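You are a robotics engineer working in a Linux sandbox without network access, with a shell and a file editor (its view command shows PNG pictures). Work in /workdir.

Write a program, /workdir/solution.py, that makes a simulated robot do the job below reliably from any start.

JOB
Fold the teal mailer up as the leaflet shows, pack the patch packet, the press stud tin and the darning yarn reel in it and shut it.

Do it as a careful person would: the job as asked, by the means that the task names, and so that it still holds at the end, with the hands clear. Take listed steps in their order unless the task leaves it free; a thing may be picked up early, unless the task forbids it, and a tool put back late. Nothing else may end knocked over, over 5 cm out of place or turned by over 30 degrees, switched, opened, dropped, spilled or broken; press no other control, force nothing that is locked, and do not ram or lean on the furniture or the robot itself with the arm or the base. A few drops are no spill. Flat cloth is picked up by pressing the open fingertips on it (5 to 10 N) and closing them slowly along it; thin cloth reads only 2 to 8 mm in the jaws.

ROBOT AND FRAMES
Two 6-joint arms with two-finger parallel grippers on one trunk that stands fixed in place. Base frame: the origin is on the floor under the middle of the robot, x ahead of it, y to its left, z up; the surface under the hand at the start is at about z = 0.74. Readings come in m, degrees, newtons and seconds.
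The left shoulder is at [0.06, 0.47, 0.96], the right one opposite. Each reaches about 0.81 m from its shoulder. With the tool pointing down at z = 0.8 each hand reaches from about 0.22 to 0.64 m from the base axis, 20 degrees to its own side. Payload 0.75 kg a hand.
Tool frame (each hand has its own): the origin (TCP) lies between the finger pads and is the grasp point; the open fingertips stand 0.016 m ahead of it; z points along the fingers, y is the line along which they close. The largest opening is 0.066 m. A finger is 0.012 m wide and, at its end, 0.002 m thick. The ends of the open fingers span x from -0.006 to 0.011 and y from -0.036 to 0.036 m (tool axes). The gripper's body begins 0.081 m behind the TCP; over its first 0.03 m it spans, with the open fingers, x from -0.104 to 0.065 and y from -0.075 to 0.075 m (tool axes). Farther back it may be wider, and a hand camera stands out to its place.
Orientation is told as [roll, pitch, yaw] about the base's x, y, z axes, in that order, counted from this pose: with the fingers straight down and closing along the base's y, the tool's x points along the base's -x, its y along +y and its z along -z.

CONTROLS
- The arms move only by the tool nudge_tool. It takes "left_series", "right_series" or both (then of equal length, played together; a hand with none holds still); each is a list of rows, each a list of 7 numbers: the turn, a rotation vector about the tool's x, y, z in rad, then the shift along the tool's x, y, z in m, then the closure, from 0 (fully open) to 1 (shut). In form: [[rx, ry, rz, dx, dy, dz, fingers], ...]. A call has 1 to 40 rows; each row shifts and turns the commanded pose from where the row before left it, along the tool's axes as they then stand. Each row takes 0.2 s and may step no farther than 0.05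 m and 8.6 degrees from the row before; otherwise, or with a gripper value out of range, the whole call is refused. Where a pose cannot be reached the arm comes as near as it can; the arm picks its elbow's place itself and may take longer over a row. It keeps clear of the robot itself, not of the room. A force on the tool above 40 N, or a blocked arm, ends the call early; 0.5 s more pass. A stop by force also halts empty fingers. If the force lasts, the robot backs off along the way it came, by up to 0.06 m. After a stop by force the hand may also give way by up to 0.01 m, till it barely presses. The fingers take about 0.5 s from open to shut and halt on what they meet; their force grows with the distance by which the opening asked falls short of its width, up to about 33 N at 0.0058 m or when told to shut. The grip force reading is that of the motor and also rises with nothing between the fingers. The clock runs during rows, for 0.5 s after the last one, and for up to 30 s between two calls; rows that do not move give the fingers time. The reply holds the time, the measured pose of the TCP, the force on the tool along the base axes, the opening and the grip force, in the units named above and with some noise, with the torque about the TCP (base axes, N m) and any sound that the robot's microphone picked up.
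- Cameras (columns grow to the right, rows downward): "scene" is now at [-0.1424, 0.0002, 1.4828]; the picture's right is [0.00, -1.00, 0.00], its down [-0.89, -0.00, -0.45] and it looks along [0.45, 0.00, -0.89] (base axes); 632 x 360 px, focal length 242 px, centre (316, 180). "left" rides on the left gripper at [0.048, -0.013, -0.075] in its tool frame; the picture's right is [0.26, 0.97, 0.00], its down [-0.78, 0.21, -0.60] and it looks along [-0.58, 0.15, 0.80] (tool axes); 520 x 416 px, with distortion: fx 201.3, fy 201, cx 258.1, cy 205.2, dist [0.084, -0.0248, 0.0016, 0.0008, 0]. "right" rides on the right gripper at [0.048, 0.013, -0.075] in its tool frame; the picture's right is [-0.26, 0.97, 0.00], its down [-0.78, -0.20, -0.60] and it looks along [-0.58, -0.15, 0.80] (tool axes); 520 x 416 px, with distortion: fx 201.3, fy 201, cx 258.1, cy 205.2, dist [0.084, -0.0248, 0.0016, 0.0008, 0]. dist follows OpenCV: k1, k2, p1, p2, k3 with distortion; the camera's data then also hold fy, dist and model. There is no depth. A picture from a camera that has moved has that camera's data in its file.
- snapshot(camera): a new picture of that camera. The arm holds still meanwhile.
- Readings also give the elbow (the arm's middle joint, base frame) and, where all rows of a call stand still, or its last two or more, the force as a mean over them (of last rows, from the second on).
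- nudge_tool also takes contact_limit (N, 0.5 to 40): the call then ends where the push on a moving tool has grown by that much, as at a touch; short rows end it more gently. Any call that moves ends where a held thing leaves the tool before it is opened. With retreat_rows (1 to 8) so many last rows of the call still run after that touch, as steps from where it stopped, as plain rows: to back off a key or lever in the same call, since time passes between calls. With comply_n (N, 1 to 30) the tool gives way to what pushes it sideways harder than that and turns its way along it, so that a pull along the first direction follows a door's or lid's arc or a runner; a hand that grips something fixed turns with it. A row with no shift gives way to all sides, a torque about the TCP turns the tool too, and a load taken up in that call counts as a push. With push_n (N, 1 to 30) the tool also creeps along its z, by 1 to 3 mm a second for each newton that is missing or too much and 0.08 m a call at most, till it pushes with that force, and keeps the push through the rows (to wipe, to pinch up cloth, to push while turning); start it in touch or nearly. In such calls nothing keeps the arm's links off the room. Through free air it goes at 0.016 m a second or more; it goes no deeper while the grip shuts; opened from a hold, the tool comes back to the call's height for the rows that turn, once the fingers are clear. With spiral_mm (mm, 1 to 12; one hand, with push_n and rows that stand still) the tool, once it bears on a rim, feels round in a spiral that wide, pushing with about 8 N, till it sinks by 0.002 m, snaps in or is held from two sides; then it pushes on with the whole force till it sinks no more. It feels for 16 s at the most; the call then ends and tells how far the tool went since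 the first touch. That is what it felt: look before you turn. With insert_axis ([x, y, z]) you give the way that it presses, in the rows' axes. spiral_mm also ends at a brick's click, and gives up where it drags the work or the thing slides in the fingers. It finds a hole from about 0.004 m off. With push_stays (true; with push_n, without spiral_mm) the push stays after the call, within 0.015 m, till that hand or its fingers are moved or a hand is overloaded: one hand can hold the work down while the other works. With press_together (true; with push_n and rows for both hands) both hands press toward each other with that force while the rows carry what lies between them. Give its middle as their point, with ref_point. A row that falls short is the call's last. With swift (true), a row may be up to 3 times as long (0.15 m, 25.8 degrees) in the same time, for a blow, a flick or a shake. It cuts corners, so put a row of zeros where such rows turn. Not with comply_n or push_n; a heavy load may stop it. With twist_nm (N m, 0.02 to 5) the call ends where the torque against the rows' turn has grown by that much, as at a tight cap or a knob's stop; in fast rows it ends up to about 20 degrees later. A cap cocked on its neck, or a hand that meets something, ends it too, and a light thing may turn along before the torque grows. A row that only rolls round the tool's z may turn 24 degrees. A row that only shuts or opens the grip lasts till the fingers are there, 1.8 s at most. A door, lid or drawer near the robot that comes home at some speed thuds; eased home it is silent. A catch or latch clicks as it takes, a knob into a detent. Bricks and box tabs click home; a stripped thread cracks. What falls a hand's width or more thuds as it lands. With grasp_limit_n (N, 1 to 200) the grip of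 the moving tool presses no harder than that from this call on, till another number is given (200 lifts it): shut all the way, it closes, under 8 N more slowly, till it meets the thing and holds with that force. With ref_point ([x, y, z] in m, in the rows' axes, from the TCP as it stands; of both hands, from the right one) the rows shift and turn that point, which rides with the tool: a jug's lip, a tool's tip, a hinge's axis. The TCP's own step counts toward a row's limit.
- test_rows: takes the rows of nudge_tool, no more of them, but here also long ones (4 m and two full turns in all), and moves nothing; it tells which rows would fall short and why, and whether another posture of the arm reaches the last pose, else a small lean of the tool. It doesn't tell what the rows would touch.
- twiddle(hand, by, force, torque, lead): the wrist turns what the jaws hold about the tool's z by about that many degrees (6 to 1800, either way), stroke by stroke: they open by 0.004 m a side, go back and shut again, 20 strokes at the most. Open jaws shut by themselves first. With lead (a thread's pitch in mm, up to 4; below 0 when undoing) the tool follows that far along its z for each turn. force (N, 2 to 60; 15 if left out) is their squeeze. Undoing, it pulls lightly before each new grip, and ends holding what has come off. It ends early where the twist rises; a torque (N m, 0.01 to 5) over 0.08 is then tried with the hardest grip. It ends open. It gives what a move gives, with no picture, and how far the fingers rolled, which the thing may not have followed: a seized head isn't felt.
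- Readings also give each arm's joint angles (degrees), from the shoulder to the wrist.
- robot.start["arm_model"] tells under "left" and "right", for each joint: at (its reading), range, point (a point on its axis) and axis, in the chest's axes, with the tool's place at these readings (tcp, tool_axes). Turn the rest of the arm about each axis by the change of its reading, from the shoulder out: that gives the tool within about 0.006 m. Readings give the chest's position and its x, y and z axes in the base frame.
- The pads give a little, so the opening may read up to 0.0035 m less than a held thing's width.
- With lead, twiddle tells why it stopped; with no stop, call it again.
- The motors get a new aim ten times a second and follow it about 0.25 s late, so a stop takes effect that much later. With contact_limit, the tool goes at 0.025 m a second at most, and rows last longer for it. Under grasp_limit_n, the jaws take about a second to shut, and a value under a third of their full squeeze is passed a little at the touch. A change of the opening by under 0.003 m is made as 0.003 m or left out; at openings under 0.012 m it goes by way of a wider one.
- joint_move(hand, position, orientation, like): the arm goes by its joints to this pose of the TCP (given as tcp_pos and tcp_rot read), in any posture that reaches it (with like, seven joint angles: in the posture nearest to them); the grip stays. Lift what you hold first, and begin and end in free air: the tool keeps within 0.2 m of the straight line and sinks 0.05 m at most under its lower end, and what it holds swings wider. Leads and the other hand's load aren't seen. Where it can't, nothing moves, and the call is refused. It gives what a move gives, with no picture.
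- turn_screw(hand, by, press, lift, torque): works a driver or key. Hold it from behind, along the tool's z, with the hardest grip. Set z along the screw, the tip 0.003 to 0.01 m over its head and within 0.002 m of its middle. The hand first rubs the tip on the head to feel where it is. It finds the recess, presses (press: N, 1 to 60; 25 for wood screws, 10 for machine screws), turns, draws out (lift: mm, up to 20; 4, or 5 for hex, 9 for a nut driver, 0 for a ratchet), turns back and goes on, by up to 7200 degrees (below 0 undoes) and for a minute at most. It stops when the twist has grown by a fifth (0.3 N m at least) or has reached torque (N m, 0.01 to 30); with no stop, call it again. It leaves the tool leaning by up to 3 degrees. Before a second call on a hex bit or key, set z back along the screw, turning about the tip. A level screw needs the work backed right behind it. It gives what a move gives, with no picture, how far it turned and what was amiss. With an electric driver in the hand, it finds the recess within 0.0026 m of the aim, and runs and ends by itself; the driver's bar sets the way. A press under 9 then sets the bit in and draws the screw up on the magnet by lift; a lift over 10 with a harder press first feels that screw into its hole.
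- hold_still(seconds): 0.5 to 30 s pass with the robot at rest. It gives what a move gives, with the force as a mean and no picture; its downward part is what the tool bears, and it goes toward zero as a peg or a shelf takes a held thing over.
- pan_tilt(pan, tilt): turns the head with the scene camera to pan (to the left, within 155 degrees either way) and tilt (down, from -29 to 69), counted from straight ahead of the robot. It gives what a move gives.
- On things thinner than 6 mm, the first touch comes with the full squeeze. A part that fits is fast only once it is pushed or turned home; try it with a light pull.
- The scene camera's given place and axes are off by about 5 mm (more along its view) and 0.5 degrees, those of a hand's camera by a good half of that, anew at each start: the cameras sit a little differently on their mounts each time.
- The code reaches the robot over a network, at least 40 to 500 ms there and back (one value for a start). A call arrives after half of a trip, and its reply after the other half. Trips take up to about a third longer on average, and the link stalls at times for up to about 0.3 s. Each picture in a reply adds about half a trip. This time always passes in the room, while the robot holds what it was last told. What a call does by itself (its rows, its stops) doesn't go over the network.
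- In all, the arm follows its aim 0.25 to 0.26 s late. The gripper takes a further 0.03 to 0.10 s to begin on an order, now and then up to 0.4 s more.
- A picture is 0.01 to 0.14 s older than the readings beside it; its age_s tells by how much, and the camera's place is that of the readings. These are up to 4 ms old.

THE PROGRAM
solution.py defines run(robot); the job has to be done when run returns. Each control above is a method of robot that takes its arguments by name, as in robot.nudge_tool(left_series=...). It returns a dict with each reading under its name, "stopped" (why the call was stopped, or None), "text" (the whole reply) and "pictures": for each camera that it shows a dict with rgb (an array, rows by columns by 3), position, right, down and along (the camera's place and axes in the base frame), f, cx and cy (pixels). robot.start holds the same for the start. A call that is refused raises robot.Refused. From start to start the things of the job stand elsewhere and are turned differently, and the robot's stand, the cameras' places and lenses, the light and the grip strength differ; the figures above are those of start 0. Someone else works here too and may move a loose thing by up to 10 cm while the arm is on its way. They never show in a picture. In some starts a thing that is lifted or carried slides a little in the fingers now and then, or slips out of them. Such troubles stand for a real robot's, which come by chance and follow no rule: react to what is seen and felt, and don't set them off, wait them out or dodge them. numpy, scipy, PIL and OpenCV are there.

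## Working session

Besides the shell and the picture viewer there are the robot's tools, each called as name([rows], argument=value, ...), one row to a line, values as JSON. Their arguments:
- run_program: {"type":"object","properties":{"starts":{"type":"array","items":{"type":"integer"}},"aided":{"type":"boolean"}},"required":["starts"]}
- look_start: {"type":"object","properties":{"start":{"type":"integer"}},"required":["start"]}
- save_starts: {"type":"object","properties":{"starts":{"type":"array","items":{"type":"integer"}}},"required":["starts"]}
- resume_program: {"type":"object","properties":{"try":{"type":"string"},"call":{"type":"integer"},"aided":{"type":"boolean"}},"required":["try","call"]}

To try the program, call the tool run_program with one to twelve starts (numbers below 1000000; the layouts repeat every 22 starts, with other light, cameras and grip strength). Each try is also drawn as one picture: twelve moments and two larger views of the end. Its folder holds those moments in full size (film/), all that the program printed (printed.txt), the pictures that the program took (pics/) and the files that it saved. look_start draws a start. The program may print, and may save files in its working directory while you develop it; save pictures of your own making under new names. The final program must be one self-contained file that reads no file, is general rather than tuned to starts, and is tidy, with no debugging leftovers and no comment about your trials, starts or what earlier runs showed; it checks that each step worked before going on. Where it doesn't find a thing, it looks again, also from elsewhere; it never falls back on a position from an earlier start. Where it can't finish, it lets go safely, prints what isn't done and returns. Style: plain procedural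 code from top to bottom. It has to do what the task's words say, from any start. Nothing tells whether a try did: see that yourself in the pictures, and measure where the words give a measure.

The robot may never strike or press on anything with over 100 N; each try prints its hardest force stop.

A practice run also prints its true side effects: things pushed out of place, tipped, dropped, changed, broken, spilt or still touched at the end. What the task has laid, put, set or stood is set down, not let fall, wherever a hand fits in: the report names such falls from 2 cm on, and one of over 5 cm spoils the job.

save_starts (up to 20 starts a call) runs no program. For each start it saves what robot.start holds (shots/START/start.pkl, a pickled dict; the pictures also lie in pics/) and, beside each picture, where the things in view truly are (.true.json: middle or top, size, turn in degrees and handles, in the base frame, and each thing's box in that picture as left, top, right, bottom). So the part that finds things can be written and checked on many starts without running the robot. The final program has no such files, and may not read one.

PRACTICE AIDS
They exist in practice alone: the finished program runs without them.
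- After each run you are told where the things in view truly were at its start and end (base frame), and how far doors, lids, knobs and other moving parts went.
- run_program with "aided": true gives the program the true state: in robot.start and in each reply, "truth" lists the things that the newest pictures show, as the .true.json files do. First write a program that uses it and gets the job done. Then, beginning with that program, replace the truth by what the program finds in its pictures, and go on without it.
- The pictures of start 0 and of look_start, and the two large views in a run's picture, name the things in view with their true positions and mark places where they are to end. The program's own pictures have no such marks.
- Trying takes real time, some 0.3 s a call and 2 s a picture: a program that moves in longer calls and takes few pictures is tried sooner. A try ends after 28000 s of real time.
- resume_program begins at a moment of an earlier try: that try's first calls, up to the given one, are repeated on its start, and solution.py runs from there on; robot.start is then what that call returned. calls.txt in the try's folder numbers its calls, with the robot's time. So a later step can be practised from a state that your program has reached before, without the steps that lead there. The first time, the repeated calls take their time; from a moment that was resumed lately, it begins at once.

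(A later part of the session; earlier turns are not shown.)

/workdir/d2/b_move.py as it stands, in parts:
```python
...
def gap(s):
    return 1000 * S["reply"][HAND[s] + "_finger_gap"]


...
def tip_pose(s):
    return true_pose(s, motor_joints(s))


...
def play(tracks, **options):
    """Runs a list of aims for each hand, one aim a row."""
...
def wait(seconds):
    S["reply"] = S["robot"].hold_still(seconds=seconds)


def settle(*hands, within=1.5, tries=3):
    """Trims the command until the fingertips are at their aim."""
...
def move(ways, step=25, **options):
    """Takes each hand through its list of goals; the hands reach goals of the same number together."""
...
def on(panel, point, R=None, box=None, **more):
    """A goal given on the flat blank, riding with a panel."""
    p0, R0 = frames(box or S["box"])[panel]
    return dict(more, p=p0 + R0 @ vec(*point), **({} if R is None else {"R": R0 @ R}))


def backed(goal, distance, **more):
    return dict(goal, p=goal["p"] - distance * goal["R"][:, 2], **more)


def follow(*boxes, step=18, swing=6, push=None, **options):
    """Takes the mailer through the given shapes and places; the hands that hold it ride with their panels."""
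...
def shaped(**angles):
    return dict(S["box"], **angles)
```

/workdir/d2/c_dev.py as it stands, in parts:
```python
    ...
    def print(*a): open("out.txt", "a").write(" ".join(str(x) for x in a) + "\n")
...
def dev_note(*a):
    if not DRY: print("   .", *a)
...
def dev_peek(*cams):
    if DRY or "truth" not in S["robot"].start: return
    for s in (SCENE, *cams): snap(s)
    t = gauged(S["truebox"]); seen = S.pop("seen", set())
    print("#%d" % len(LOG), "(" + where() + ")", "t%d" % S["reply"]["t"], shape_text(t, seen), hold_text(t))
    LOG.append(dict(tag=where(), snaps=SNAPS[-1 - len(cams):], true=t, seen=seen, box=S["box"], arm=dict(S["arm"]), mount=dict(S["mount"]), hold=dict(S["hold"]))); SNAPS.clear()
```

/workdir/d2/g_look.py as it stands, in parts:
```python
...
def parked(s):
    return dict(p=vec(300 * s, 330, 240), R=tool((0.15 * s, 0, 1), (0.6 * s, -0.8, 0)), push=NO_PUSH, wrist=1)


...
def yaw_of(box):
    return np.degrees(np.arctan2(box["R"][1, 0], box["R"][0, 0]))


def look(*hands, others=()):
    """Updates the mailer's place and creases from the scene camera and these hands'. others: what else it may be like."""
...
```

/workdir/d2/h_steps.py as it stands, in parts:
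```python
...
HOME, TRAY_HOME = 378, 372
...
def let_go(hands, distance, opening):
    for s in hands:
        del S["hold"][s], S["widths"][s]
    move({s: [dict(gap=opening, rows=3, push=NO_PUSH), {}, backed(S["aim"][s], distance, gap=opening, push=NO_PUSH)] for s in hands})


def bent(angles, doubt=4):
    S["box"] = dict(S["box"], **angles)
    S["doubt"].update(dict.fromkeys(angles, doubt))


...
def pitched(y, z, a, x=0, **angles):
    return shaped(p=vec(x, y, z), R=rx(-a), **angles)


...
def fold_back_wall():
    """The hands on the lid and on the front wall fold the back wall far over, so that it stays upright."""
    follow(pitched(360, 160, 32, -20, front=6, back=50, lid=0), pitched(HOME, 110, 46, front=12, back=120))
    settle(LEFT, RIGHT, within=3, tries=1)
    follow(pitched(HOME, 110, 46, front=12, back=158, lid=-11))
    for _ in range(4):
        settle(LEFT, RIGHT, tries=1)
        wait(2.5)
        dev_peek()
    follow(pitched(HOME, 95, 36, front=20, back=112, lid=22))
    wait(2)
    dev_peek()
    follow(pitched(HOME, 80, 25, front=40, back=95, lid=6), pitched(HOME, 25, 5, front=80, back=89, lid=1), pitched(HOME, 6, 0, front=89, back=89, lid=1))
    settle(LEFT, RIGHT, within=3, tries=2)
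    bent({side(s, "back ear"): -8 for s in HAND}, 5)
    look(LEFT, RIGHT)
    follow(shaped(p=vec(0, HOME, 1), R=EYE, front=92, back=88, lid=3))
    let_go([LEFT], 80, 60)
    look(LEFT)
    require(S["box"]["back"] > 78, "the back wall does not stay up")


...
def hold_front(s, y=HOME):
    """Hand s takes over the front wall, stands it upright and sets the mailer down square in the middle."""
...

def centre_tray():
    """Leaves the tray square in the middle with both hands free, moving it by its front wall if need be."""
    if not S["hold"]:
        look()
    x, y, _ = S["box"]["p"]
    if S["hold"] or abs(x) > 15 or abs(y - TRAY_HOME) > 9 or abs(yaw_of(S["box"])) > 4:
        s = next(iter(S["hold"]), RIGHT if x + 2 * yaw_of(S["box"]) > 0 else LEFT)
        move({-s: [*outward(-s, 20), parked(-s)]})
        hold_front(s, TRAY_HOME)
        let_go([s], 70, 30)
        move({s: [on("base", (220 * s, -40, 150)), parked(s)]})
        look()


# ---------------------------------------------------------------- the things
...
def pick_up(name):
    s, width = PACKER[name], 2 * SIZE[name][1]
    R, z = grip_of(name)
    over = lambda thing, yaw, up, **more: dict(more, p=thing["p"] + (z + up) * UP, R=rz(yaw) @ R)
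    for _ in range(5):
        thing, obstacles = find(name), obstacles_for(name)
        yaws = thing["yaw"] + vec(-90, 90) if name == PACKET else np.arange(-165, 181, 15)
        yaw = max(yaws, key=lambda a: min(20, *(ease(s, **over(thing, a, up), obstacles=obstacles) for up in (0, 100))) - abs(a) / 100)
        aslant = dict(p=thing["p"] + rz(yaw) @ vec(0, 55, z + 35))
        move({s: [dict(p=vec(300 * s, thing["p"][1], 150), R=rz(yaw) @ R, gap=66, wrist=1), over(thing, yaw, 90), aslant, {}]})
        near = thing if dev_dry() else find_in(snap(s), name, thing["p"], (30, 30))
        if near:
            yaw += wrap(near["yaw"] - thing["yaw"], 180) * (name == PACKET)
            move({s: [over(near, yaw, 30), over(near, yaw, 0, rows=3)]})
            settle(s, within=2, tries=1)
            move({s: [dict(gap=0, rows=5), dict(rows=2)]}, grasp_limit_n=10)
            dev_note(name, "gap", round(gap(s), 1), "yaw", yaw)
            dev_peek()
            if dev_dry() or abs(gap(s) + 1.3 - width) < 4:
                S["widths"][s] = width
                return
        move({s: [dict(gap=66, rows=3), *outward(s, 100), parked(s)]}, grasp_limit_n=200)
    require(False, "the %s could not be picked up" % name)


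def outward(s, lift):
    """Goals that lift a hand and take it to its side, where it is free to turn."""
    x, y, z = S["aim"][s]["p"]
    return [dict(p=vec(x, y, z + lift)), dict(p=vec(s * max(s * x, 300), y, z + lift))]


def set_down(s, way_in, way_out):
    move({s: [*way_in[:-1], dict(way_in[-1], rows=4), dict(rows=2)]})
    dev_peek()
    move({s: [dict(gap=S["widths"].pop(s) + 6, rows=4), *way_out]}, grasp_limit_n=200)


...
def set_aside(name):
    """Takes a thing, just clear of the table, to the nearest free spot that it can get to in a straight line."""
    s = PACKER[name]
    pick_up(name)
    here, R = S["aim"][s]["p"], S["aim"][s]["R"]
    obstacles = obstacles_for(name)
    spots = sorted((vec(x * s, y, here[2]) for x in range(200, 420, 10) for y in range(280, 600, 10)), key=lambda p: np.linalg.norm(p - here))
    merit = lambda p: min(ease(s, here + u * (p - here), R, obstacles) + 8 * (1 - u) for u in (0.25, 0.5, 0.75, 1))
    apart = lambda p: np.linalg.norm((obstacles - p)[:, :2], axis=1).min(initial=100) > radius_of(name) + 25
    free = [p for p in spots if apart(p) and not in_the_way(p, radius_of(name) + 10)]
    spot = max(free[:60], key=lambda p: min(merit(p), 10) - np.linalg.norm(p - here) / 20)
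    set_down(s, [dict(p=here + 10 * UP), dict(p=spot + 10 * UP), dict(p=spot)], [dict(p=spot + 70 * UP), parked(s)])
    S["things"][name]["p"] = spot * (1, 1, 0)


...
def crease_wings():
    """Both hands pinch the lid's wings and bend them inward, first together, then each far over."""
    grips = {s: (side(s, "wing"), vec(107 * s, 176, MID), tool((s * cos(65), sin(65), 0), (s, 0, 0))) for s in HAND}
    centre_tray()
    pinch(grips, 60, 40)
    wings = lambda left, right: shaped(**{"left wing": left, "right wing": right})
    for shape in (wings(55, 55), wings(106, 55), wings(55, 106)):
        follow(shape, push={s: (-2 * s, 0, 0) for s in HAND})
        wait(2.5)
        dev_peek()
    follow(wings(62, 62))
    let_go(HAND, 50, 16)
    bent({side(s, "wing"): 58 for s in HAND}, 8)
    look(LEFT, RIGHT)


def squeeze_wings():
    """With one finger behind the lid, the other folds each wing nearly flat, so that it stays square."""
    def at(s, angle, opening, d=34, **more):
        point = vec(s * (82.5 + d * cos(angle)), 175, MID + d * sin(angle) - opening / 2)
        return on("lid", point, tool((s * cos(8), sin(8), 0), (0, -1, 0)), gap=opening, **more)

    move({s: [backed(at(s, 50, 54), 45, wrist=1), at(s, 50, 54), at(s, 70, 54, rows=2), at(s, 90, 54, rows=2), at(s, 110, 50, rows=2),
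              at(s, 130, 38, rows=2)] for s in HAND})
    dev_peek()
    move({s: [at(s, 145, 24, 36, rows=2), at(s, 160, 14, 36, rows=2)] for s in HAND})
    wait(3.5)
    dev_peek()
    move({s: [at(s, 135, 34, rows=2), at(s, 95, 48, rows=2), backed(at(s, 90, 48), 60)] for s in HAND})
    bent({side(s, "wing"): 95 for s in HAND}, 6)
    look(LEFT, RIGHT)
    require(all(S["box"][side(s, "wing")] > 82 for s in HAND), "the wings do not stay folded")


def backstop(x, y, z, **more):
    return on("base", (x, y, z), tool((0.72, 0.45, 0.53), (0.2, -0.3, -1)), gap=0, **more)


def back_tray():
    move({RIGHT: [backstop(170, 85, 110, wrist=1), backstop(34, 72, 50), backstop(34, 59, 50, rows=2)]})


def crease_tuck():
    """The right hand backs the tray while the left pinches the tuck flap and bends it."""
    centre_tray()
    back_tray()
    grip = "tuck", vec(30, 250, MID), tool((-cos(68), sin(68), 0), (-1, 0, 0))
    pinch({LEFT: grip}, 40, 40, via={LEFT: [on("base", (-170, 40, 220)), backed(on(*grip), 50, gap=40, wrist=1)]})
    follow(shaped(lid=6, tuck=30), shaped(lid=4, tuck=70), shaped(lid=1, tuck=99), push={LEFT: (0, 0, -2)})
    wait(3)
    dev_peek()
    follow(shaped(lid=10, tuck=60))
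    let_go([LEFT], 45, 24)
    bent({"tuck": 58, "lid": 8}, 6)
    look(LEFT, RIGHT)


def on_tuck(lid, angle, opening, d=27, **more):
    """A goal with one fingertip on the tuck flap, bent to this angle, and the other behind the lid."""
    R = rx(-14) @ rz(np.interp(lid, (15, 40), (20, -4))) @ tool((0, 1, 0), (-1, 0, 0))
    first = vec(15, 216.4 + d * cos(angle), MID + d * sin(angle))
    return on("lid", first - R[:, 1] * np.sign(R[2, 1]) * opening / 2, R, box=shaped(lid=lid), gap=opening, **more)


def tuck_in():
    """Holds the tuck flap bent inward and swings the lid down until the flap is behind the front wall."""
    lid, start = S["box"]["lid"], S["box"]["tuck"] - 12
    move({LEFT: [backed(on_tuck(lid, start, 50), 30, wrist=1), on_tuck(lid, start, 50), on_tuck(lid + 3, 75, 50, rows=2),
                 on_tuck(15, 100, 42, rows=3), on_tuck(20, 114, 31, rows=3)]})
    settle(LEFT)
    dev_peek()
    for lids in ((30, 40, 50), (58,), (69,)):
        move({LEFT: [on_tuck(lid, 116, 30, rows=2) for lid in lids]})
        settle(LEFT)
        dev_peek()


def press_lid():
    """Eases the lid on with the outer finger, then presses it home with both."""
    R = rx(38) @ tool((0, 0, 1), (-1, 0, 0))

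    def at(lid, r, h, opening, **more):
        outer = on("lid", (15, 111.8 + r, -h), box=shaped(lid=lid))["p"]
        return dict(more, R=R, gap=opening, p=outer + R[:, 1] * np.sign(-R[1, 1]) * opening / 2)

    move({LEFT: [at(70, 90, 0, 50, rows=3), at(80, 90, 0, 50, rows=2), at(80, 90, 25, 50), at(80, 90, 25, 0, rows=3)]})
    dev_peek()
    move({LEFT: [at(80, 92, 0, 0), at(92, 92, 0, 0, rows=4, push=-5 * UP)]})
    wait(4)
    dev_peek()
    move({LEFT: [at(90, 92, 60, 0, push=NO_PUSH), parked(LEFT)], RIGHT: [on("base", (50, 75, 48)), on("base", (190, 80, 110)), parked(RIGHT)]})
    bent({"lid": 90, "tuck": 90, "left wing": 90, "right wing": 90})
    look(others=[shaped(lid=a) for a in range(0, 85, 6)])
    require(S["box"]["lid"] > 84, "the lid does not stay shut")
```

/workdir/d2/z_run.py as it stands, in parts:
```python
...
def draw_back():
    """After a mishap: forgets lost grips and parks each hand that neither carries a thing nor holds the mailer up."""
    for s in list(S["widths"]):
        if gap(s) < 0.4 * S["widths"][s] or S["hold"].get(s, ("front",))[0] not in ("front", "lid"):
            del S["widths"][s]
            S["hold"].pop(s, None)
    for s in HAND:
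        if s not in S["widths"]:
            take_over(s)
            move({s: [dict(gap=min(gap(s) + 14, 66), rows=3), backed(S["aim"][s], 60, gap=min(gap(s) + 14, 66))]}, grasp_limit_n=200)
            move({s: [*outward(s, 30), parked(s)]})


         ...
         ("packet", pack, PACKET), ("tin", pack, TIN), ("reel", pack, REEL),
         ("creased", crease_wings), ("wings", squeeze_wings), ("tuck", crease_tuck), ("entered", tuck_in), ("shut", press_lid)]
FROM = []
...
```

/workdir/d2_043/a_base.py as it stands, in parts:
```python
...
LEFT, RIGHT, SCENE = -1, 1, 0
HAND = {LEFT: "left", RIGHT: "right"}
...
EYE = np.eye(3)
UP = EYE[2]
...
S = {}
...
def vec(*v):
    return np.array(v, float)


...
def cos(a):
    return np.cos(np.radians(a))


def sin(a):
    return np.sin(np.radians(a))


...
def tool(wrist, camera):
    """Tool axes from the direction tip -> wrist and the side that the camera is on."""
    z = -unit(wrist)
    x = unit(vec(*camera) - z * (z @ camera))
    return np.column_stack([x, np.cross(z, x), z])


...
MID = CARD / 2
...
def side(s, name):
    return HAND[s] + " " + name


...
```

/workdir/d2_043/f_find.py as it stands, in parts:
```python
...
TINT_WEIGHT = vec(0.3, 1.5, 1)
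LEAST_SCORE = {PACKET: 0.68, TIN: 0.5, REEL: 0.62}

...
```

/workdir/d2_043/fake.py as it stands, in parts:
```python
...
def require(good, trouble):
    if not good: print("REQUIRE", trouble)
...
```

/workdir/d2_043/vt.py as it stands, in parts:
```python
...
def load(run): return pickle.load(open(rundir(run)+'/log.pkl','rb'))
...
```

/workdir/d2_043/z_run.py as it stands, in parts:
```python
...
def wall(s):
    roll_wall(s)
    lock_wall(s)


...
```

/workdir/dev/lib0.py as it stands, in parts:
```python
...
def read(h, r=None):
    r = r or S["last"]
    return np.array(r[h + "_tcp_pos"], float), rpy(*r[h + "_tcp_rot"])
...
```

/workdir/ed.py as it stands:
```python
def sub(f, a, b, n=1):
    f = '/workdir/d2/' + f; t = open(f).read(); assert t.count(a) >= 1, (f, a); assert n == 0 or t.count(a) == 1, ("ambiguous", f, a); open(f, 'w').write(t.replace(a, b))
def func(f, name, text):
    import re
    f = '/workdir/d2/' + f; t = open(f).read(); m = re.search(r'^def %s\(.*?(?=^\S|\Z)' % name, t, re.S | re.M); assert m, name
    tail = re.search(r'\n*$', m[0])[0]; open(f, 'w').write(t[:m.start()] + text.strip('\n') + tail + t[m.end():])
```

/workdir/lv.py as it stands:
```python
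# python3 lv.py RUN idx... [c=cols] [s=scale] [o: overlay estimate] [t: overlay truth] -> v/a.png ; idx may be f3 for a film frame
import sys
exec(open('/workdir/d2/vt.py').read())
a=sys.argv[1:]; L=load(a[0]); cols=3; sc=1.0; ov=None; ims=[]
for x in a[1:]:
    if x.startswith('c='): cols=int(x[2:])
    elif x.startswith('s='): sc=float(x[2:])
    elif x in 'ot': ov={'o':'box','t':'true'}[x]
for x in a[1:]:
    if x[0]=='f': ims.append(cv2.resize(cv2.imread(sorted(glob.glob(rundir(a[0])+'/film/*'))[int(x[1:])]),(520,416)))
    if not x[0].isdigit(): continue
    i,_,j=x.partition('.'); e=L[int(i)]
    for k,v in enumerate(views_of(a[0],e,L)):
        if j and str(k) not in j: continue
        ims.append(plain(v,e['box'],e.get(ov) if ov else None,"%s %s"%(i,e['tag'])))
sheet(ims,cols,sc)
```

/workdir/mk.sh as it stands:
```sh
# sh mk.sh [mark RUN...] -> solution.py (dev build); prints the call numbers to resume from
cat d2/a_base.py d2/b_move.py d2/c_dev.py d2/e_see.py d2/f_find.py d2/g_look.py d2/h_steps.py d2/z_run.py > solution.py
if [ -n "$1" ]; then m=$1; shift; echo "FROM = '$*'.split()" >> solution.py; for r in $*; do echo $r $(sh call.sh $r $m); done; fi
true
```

```bash
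cd /workdir && python3 - <<'EOF'
import pickle,glob
for d in sorted(glob.glob('runs/044*')):
    L=pickle.load(open(d+'/log.pkl','rb')); o=[]
    for e in L:
        if e['tag'] in('pick_up','set_down'):
            r=e['snaps'][0]['reply']; h='left' if r['left_grip_force']>r['right_grip_force'] else 'right'
            o.append('%s%s:%.1f/%.0f'%(e['tag'][0],h[0],r[h+'_finger_gap']*1000,r[h+'_grip_force']))
    print(d[5:],' '.join(o))
L=pickle.load(open('runs/044_start14/log.pkl','rb'))
for i,e in enumerate(L):
    if e['tag']=='pick_up': print(i,e['snaps'][0]['reply']['text'].replace('\n',' | ')[:420]) if i<3 or 50<i<58 else 0
EOF
awk '$2>355 && $2<374' runs/044_start14/calls.txt | cut -c1-200
```

```text
044_start0 pl:43.0/7 sl:43.0/8 pl:40.9/9 sl:40.9/8 pr:46.9/10 sr:46.9/10 pr:32.9/9 sr:32.9/9
044_start13 pl:42.8/9 sl:42.8/8 pl:42.8/8 sl:42.8/8 pr:47.2/7 sr:47.2/8 pr:33.2/8 sr:33.2/8
044_start14 pl:42.9/8 sl:42.9/8 pl:40.5/9 sl:40.5/8 pr:46.5/8 sr:46.5/9 pr:32.7/10 sr:32.7/9
044_start4 pl:43.0/8 sl:43.0/8 pr:47.0/9 sr:47.0/9 pl:43.0/8 sl:43.0/8 pr:46.9/9 sr:46.9/9 pr:32.8/9 sr:32.8/9
044_start6 pl:43.0/9 sl:43.0/8 pr:46.5/9 sr:46.5/9 pr:32.8/8 sr:32.8/9
044_start7 pl:42.8/10 sl:42.8/10 pr:46.5/8 sr:46.5/8 pl:42.8/11 sl:42.8/10 pr:46.8/8 sr:46.8/9 pr:32.9/9 sr:32.9/8
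1 t: 88.7 | left_tcp_pos: [0.3704, 0.2768, 0.7622] | left_tcp_rot: [-1.6, 21.8, -30.8] | left_ft_force: [-9.5, 4.8, 5.3] | left_mean force: [-8.3, 4.86, 3.86] | left_moment: [-0.02, -0.23, 0.0] | left_finger_gap: 0.0429 | left_grip_force: 7.6 | left_joint angles: [31.0, 37.4, 0.0, 98.2, 1.8, 66.2, -0.6] | left_elbow: [0.2569, 0.3518, 1.1619] | right_tcp_pos: [0.3325, -0.3035, 1.0002] | right_tcp_rot: [6.7, -5.6, 36.0] 
51 t: 365.8 | left_tcp_pos: [0.3675, 0.3201, 0.7635] | left_tcp_rot: [-1.5, 21.8, -30.7] | left_ft_force: [-0.7, -0.4, 0.5] | left_mean force: [-2.01, 0.55, -2.35] | left_moment: [0.01, -0.01, 0.02] | left_finger_gap: 0.0405 | left_grip_force: 8.6 | left_joint angles: [26.1, 34.4, 0.0, 104.3, -0.3, 63.3, -4.2] | left_elbow: [0.2561, 0.3738, 1.1741] | right_tcp_pos: [0.3301, -0.3016, 0.9983] | right_tcp_rot: [6.1, -6.4, 
56 t: 395.1 | left_tcp_pos: [0.3344, 0.2916, 0.8913] | left_tcp_rot: [2.6, 19.1, -171.7] | left_ft_force: [5.3, -4.9, -3.0] | left_mean force: [5.04, -4.94, -3.16] | left_moment: [0.02, 0.11, 0.08] | left_finger_gap: 0.0501 | left_grip_force: 0.1 | left_joint angles: [40.6, -4.3, 0.0, 132.0, -20.1, 39.2, -117.4] | left_elbow: [0.0881, 0.446, 1.2641] | right_tcp_pos: [0.3801, -0.3378, 0.7615] | right_tcp_rot: [-1.0, 27.0
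230 359.0 s nudge_tool
231 359.2 s snapshot
232 361.3 s nudge_tool
233 362.4 s nudge_tool
234 365.8 s nudge_tool
235 365.9 s snapshot
236 372.5 s nudge_tool
237 372.7 s snapshot
238 372.9 s snapshot
```

```bash
cd /workdir && python3 - <<'EOF'
import pickle
for n,idx in ((0,(77,78,79)),(7,(77,78,79)),(6,(70,71,72))):
    L=pickle.load(open('runs/044_start%d/log.pkl'%n,'rb'))
    for i in idx:
        r=L[i]['snaps'][0]['reply']; print(n,i,L[i]['tag'],[ (round(r[h+'_finger_gap']*1000,1),r[h+'_grip_force'],r[h+'_ft_force']) for h in('left','right')])
EOF
python3 lv.py 044_start0 77 78 79 c=3
```

```text
0 77 squeeze_wings [(38.2, 0.2, [-10.0, 8.9, 6.0]), (37.9, 0.2, [-8.5, -8.3, 6.1])]
0 78 squeeze_wings [(14.3, 0.6, [-6.4, 5.2, 5.4]), (12.9, 1.6, [-7.4, -6.5, 5.2])]
0 79 squeeze_wings [(45.7, 24.2, [8.9, -4.5, -12.0]), (48.0, 0.0, [8.4, 3.8, -8.9])]
7 77 squeeze_wings [(38.4, 0.2, [-9.7, 9.3, 7.3]), (37.8, 0.1, [-10.1, -9.0, 6.3])]
7 78 squeeze_wings [(13.0, 0.9, [-8.2, 6.9, 4.8]), (13.9, 1.1, [-7.1, -6.5, 5.5])]
7 79 squeeze_wings [(47.7, 0.0, [11.5, -5.5, -10.4]), (48.4, 2.7, [11.8, 3.7, -11.1])]
6 70 squeeze_wings [(38.0, 0.0, [-9.7, 9.7, 6.4]), (38.0, 0.0, [-8.6, -7.9, 7.0])]
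6 71 squeeze_wings [(12.5, 0.9, [-7.9, 6.6, 5.4]), (12.5, 1.1, [-7.0, -7.1, 6.3])]
6 72 squeeze_wings [(47.5, 0.1, [10.4, -5.7, -11.3]), (47.5, 0.2, [9.6, 4.4, -9.1])]
```

View /workdir/v/a.png

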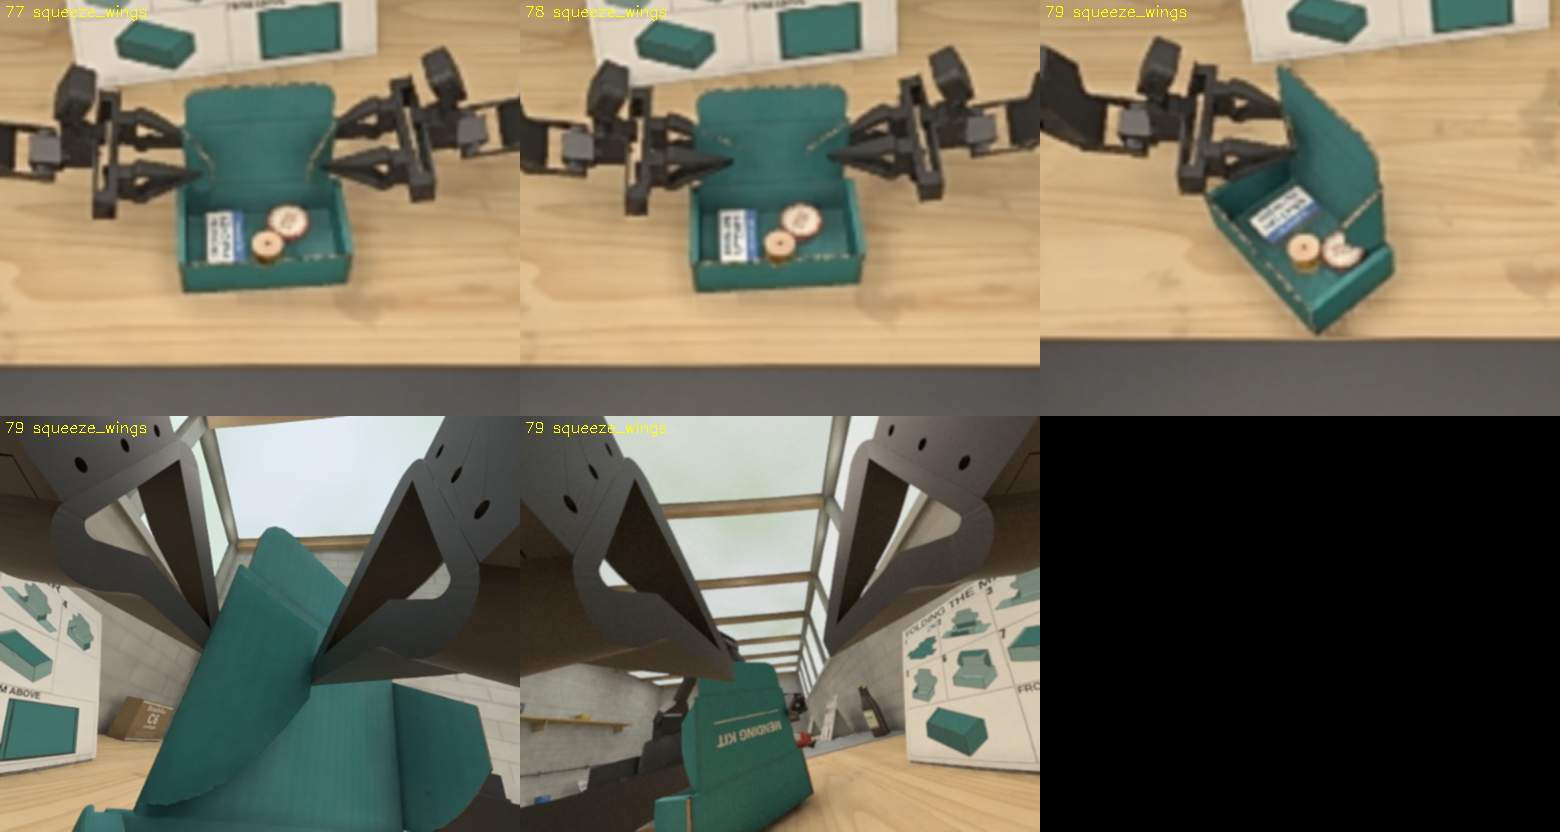

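```bash
cd /workdir && python3 - <<'EOF'
exec(open('ed.py').read())
sub('h_steps.py', '''    follow(pitched(HOME, 95, 36, front=20, back=112, lid=22))
    wait(2)
    dev_peek()
    follow(pitched(HOME, 80, 25, front=40, back=95, lid=6), pitched(HOME, 25, 5, front=80, back=89, lid=1), pitched(HOME, 6, 0, front=89, back=89, lid=1))''',
'''    S["trim"] = {s: np.zeros(6) for s in HAND}
    follow(pitched(HOME, 80, 25, front=40, back=95, lid=0), pitched(HOME, 25, 5, front=80, back=90), pitched(HOME, 6, 0, front=89, back=90))''')
sub('h_steps.py', 'front=92, back=88, lid=3))', 'front=92, back=89, lid=0))')
sub('h_steps.py', '''    for _ in range(4):
        settle(LEFT, RIGHT, tries=1)
        wait(2.5)
        dev_peek()
''', '''    for _ in range(5):
        settle(LEFT, RIGHT, tries=1)
        wait(2.5)
    dev_peek()
''')
sub('h_steps.py', 'move({s: [dict(gap=0, rows=5), dict(rows=2)]}, grasp_limit_n=10)', 'play({s: [dict(S["aim"][s], gap=0)] * 8}, grasp_limit_n=7.5)')
sub('h_steps.py', '''        move({s: [dict(gap=66, rows=3), *outward(s, 100), parked(s)]}, grasp_limit_n=200)
''', '''        open_hand(s, 66)
        move({s: [*outward(s, 100), parked(s)]})
''')
sub('h_steps.py', '''    move({s: [dict(gap=S["widths"].pop(s) + 6, rows=4), *way_out]}, grasp_limit_n=200)
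''', '''    open_hand(s, S["widths"].pop(s) + 6)
    move({s: [*way_out, parked(s)]})
''')
sub('h_steps.py', '[dict(p=spot + 70 * UP), parked(s)])', '[dict(p=spot + 70 * UP)])')
sub('h_steps.py', '''def set_down(''', '''def open_hand(s, opening):
    """Opens the fingers, and only then lifts the limit on their force."""
    opened = dict(S["aim"][s], gap=min(opening, 66))
    play({s: [opened] * 4})
    play({s: [opened]}, grasp_limit_n=200)


def set_down(''')
sub('z_run.py', '''            move({s: [dict(gap=min(gap(s) + 14, 66), rows=3), backed(S["aim"][s], 60, gap=min(gap(s) + 14, 66))]}, grasp_limit_n=200)
''', '''            open_hand(s, gap(s) + 22)
            move({s: [backed(S["aim"][s], 60)]})
''')
sub('f_find.py', 'REEL: 0.62}', 'REEL: 0.57}')
func('h_steps.py', 'centre_tray', '''
def centre_tray():
    """Leaves the tray square in the middle with both hands free, moving it by its front wall if need be."""
    if not S["hold"]:
        look()
    x, y, _ = S["box"]["p"]
    if S["hold"] or abs(x) > 20 or abs(y - TRAY_HOME) > 14 or abs(yaw_of(S["box"])) > 6:
        s = next(iter(S["hold"]), RIGHT if x + 2 * yaw_of(S["box"]) > 0 else LEFT)
        move({-s: [*outward(-s, 20), parked(-s)]})
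        hold_front(s, TRAY_HOME)
        let_go([s], 70, 30)
        move({s: [on("base", (220 * s, -40, 150)), parked(s)]})
        look()
''')
sub('h_steps.py', '    follow(wings(62, 62))\n', '    follow(dict(wings(62, 62), p=vec(0, TRAY_HOME - 5, 0), R=EYE), dict(wings(60, 60), p=vec(0, TRAY_HOME - 5, 0), R=EYE))\n')
func('h_steps.py', 'squeeze_wings', '''
def squeeze_wings():
    """With one finger behind the lid, the other folds each wing nearly flat, so that it stays square."""
    def at(s, angle, opening, d=32, **more):
        point = vec(s * (82.5 + d * cos(angle)), 175, MID + d * sin(angle) - opening / 2)
        return on("lid", point, tool((s * cos(8), sin(8), 0), (0, -1, 0)), gap=opening, **more)

    centre_tray()
    move({s: [backed(at(s, 50, 54), 45, wrist=1), at(s, 50, 54), at(s, 70, 54, rows=2), at(s, 90, 52, rows=2), at(s, 110, 46, rows=2),
              at(s, 130, 35, rows=2), at(s, 145, 23, rows=2), at(s, 162, 12, rows=2)] for s in HAND})
    wait(3.5)
    dev_peek()
    move({s: [at(s, 135, 34, rows=2), at(s, 108, 66, 60, rows=4), dict(rows=2), backed(at(s, 108, 66, 60), 85)] for s in HAND})
    bent({side(s, "wing"): 95 for s in HAND}, 6)
    look(LEFT, RIGHT, others=[shaped(**{side(s, "wing"): a}) for s in HAND for a in (20, 40, 60)])
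    require(all(82 < S["box"][side(s, "wing")] < 110 for s in HAND), "the wings do not stay folded")
''')
func('h_steps.py', 'back_tray', '''
def back_tray():
    """Sets the right fingertips against the back wall, so that the tray cannot slide away."""
    if np.linalg.norm(S["aim"][RIGHT]["p"] - backstop(30, 58, 50)["p"]) > 30:
        centre_tray()
        move({RIGHT: [backstop(170, 85, 110, wrist=1), backstop(30, 70, 50)]})
    move({RIGHT: [backstop(30, 56.5 - max(S["box"]["p"][1] - TRAY_HOME - 3, 0), 50, rows=4), {}]})
    p, onward = S["box"]["p"], S["box"]["R"][:, 1]
    S["box"] = shaped(p=p + onward * ((tip_pose(RIGHT)[0] - p) @ onward - 57.4))
''')
sub('h_steps.py', '''    centre_tray()
    back_tray()
''', '''    back_tray()
''')
sub('h_steps.py', '''    follow(shaped(lid=10, tuck=60))
    let_go([LEFT], 45, 24)
    bent({"tuck": 58, "lid": 8}, 6)
    look(LEFT, RIGHT)
''', '''    follow(shaped(lid=2, tuck=57))
    let_go([LEFT], 45, 24)
    bent({"tuck": 55, "lid": 1}, 5)
    look(LEFT, RIGHT, others=[shaped(tuck=a) for a in (0, 15, 30)])
    require(S["box"]["tuck"] > 42, "the tuck flap does not stay bent")
''')
sub('h_steps.py', 'first = vec(15, 216.4', 'first = vec(20, 216.4')
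func('h_steps.py', 'tuck_in', '''
def tuck_in():
    """Holds the tuck flap bent inward and swings the lid down until the flap is behind the front wall."""
    back_tray()
    lid, start = S["box"]["lid"], S["box"]["tuck"] - 12
    move({LEFT: [backed(on_tuck(lid, start, 50), 30, wrist=1), on_tuck(lid, start, 50), on_tuck(max(lid, 4), 75, 50, rows=2),
                 on_tuck(max(lid, 15), 98, 42, rows=3), on_tuck(max(lid, 20), 110, 32, rows=3),
                 *(on_tuck(max(lid, a), 112, 31, rows=2) for a in (30, 40)), on_tuck(50, 120, 27, rows=2)]})
    settle(LEFT, within=2, tries=2)
    dev_peek()
    for lids in ((57,), (61, 65), (70,)):
        move({LEFT: [*(on_tuck(a, 120, 27, rows=2) for a in lids), {}]})
        dev_note("tuck err", (tip_pose(LEFT)[0] - S["aim"][LEFT]["p"]).round(1), (tip_pose(RIGHT)[0] - S["aim"][RIGHT]["p"]).round(1))
        dev_peek()
        require(tip_pose(LEFT)[0][2] < S["aim"][LEFT]["p"][2] + 6, "the tuck flap is caught on the front wall")
''')
sub('h_steps.py', 'outer = on("lid", (15, 111.8 + r, -h)', 'outer = on("lid", (20, 111.8 + r, -h)')
sub('h_steps.py', '''    look(others=[shaped(lid=a) for a in range(0, 85, 6)])
    require(S["box"]["lid"] > 84, "the lid does not stay shut")
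''', '''    wait(3)
    look(others=[shaped(lid=a, tuck=68) for a in range(0, 85, 6)])
    require(S["box"]["lid"] > 84, "the lid does not stay shut")


def shut_lid():
    if S["box"]["lid"] > 20 or np.linalg.norm(S["aim"][LEFT]["p"] - parked(LEFT)["p"]) < 1:
        bent({"tuck": 68, "lid": 40}, 6)
        look(LEFT, RIGHT, others=[shaped(lid=a) for a in range(0, 85, 6)])
    tuck_in()
    press_lid()
''')
sub('z_run.py', '("entered", tuck_in), ("shut", press_lid)', '("shut", shut_lid)')
EOF
sh mk.sh; python3 d2/dry.py | sed -n '/== reel/,$p'; python3 d2/fake.py | tail -3
```

```text
== reel 296
  f1058-1063 pinch:967 Lfing=0(Lwing@3) Rfing=0(Rwing@3)
  f1074-1082 crease_wings:1358 hands=24(@8) Lbody=13(rail/tuck@8)
  f1083-1091 crease_wings:1358 hands=23(@7) Rbody=13(rail/tuck@8)
  f1101-1106 let_go:977 Lfing=1(Lwing@0) Rfing=1(Rwing@0)
== creased 315
  f1107-1142 squeeze_wings:1374 Lfing=-8(Lwing@34) Rfing=-8(Rwing@33)
  f1143-1154 squeeze_wings:1378 Lfing=-9(Lwing@2) Rfing=-8(Rwing@2)
== wings 326
  f1155-1168 back_tray:1392 Rbody=14(rail/lid@13) Rjoint=6(q1=61@13)
  f1169-1173 back_tray:1393 Rbody=12(rail/Rwing@3) Rfing=-2(back@3) Rjoint=6(q1=60@0)
  f1174-1191 pinch:958 Lreach=17
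  f1192-1193 pinch:965 hands=19(@1) Lreach=19
  f1194-1199 pinch:967 hands=20(@0) Lfing=0(tuck@3) Lreach=20
  f1200-1218 crease_tuck:1403 Lbody=10(rail/front@18) Lplat=-4
  f1226-1231 let_go:977 Lfing=3(tuck@0)
== tuck 348
  f1232-1236 back_tray:1393 Rbody=12(rail/Rwing@0) Rfing=-2(back@2)
  f1237-1269 tuck_in:1424 hands=23(@18) Lbody=18(cam/tuck@26) Lfing=-9(tuck@28) Ljoint=3(q1=64@18) Lreach=-8
  f1273-1277 tuck_in:1430 Lplat=16
  f1278-1280 tuck_in:1430 Lplat=8
  f1281-1290 press_lid:1444 Lplat=9
  f1291-1296 press_lid:1446 Lplat=17
  f1297-1325 press_lid:1449 Rfing=4(back@0) Rjoint=7(q1=60@2)
== shut 373
   . darning yarn reel gap 32.7 yaw -30.0
#95 press_lid t528 p [  1.2 364.8   0.1] r [0.  0.1 0.1] front=92 back=91 lid=90 tuck=90 Lwing=90 Rwing=90 ERR [ 0.1 -0.1  0.1] [ 0.1 -0.   0. ] tuck-9 n 207
== MARK shut t 528.2000000000011
```

```bash
cd /workdir && wc -l d2/*.py
```

```text
   198 d2/a_base.py
   193 d2/b_move.py
    94 d2/c_dev.py
   282 d2/d_steps.py
    98 d2/dry.py
   232 d2/e_see.py
   126 d2/f_find.py
    57 d2/fake.py
    97 d2/g_look.py
   521 d2/h_steps.py
     9 d2/q.py
    11 d2/r1.py
     4 d2/r10.py
    35 d2/r11.py
    29 d2/r2.py
    16 d2/r3.py
     6 d2/r4.py
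    21 d2/r5.py
    22 d2/r6.py
    14 d2/r7.py
     5 d2/r8.py
    19 d2/r9.py
     9 d2/t1.py
     5 d2/t2.py
    11 d2/t3.py
    43 d2/vt.py
    31 d2/x1.py
    55 d2/z_run.py
  2243 total
```

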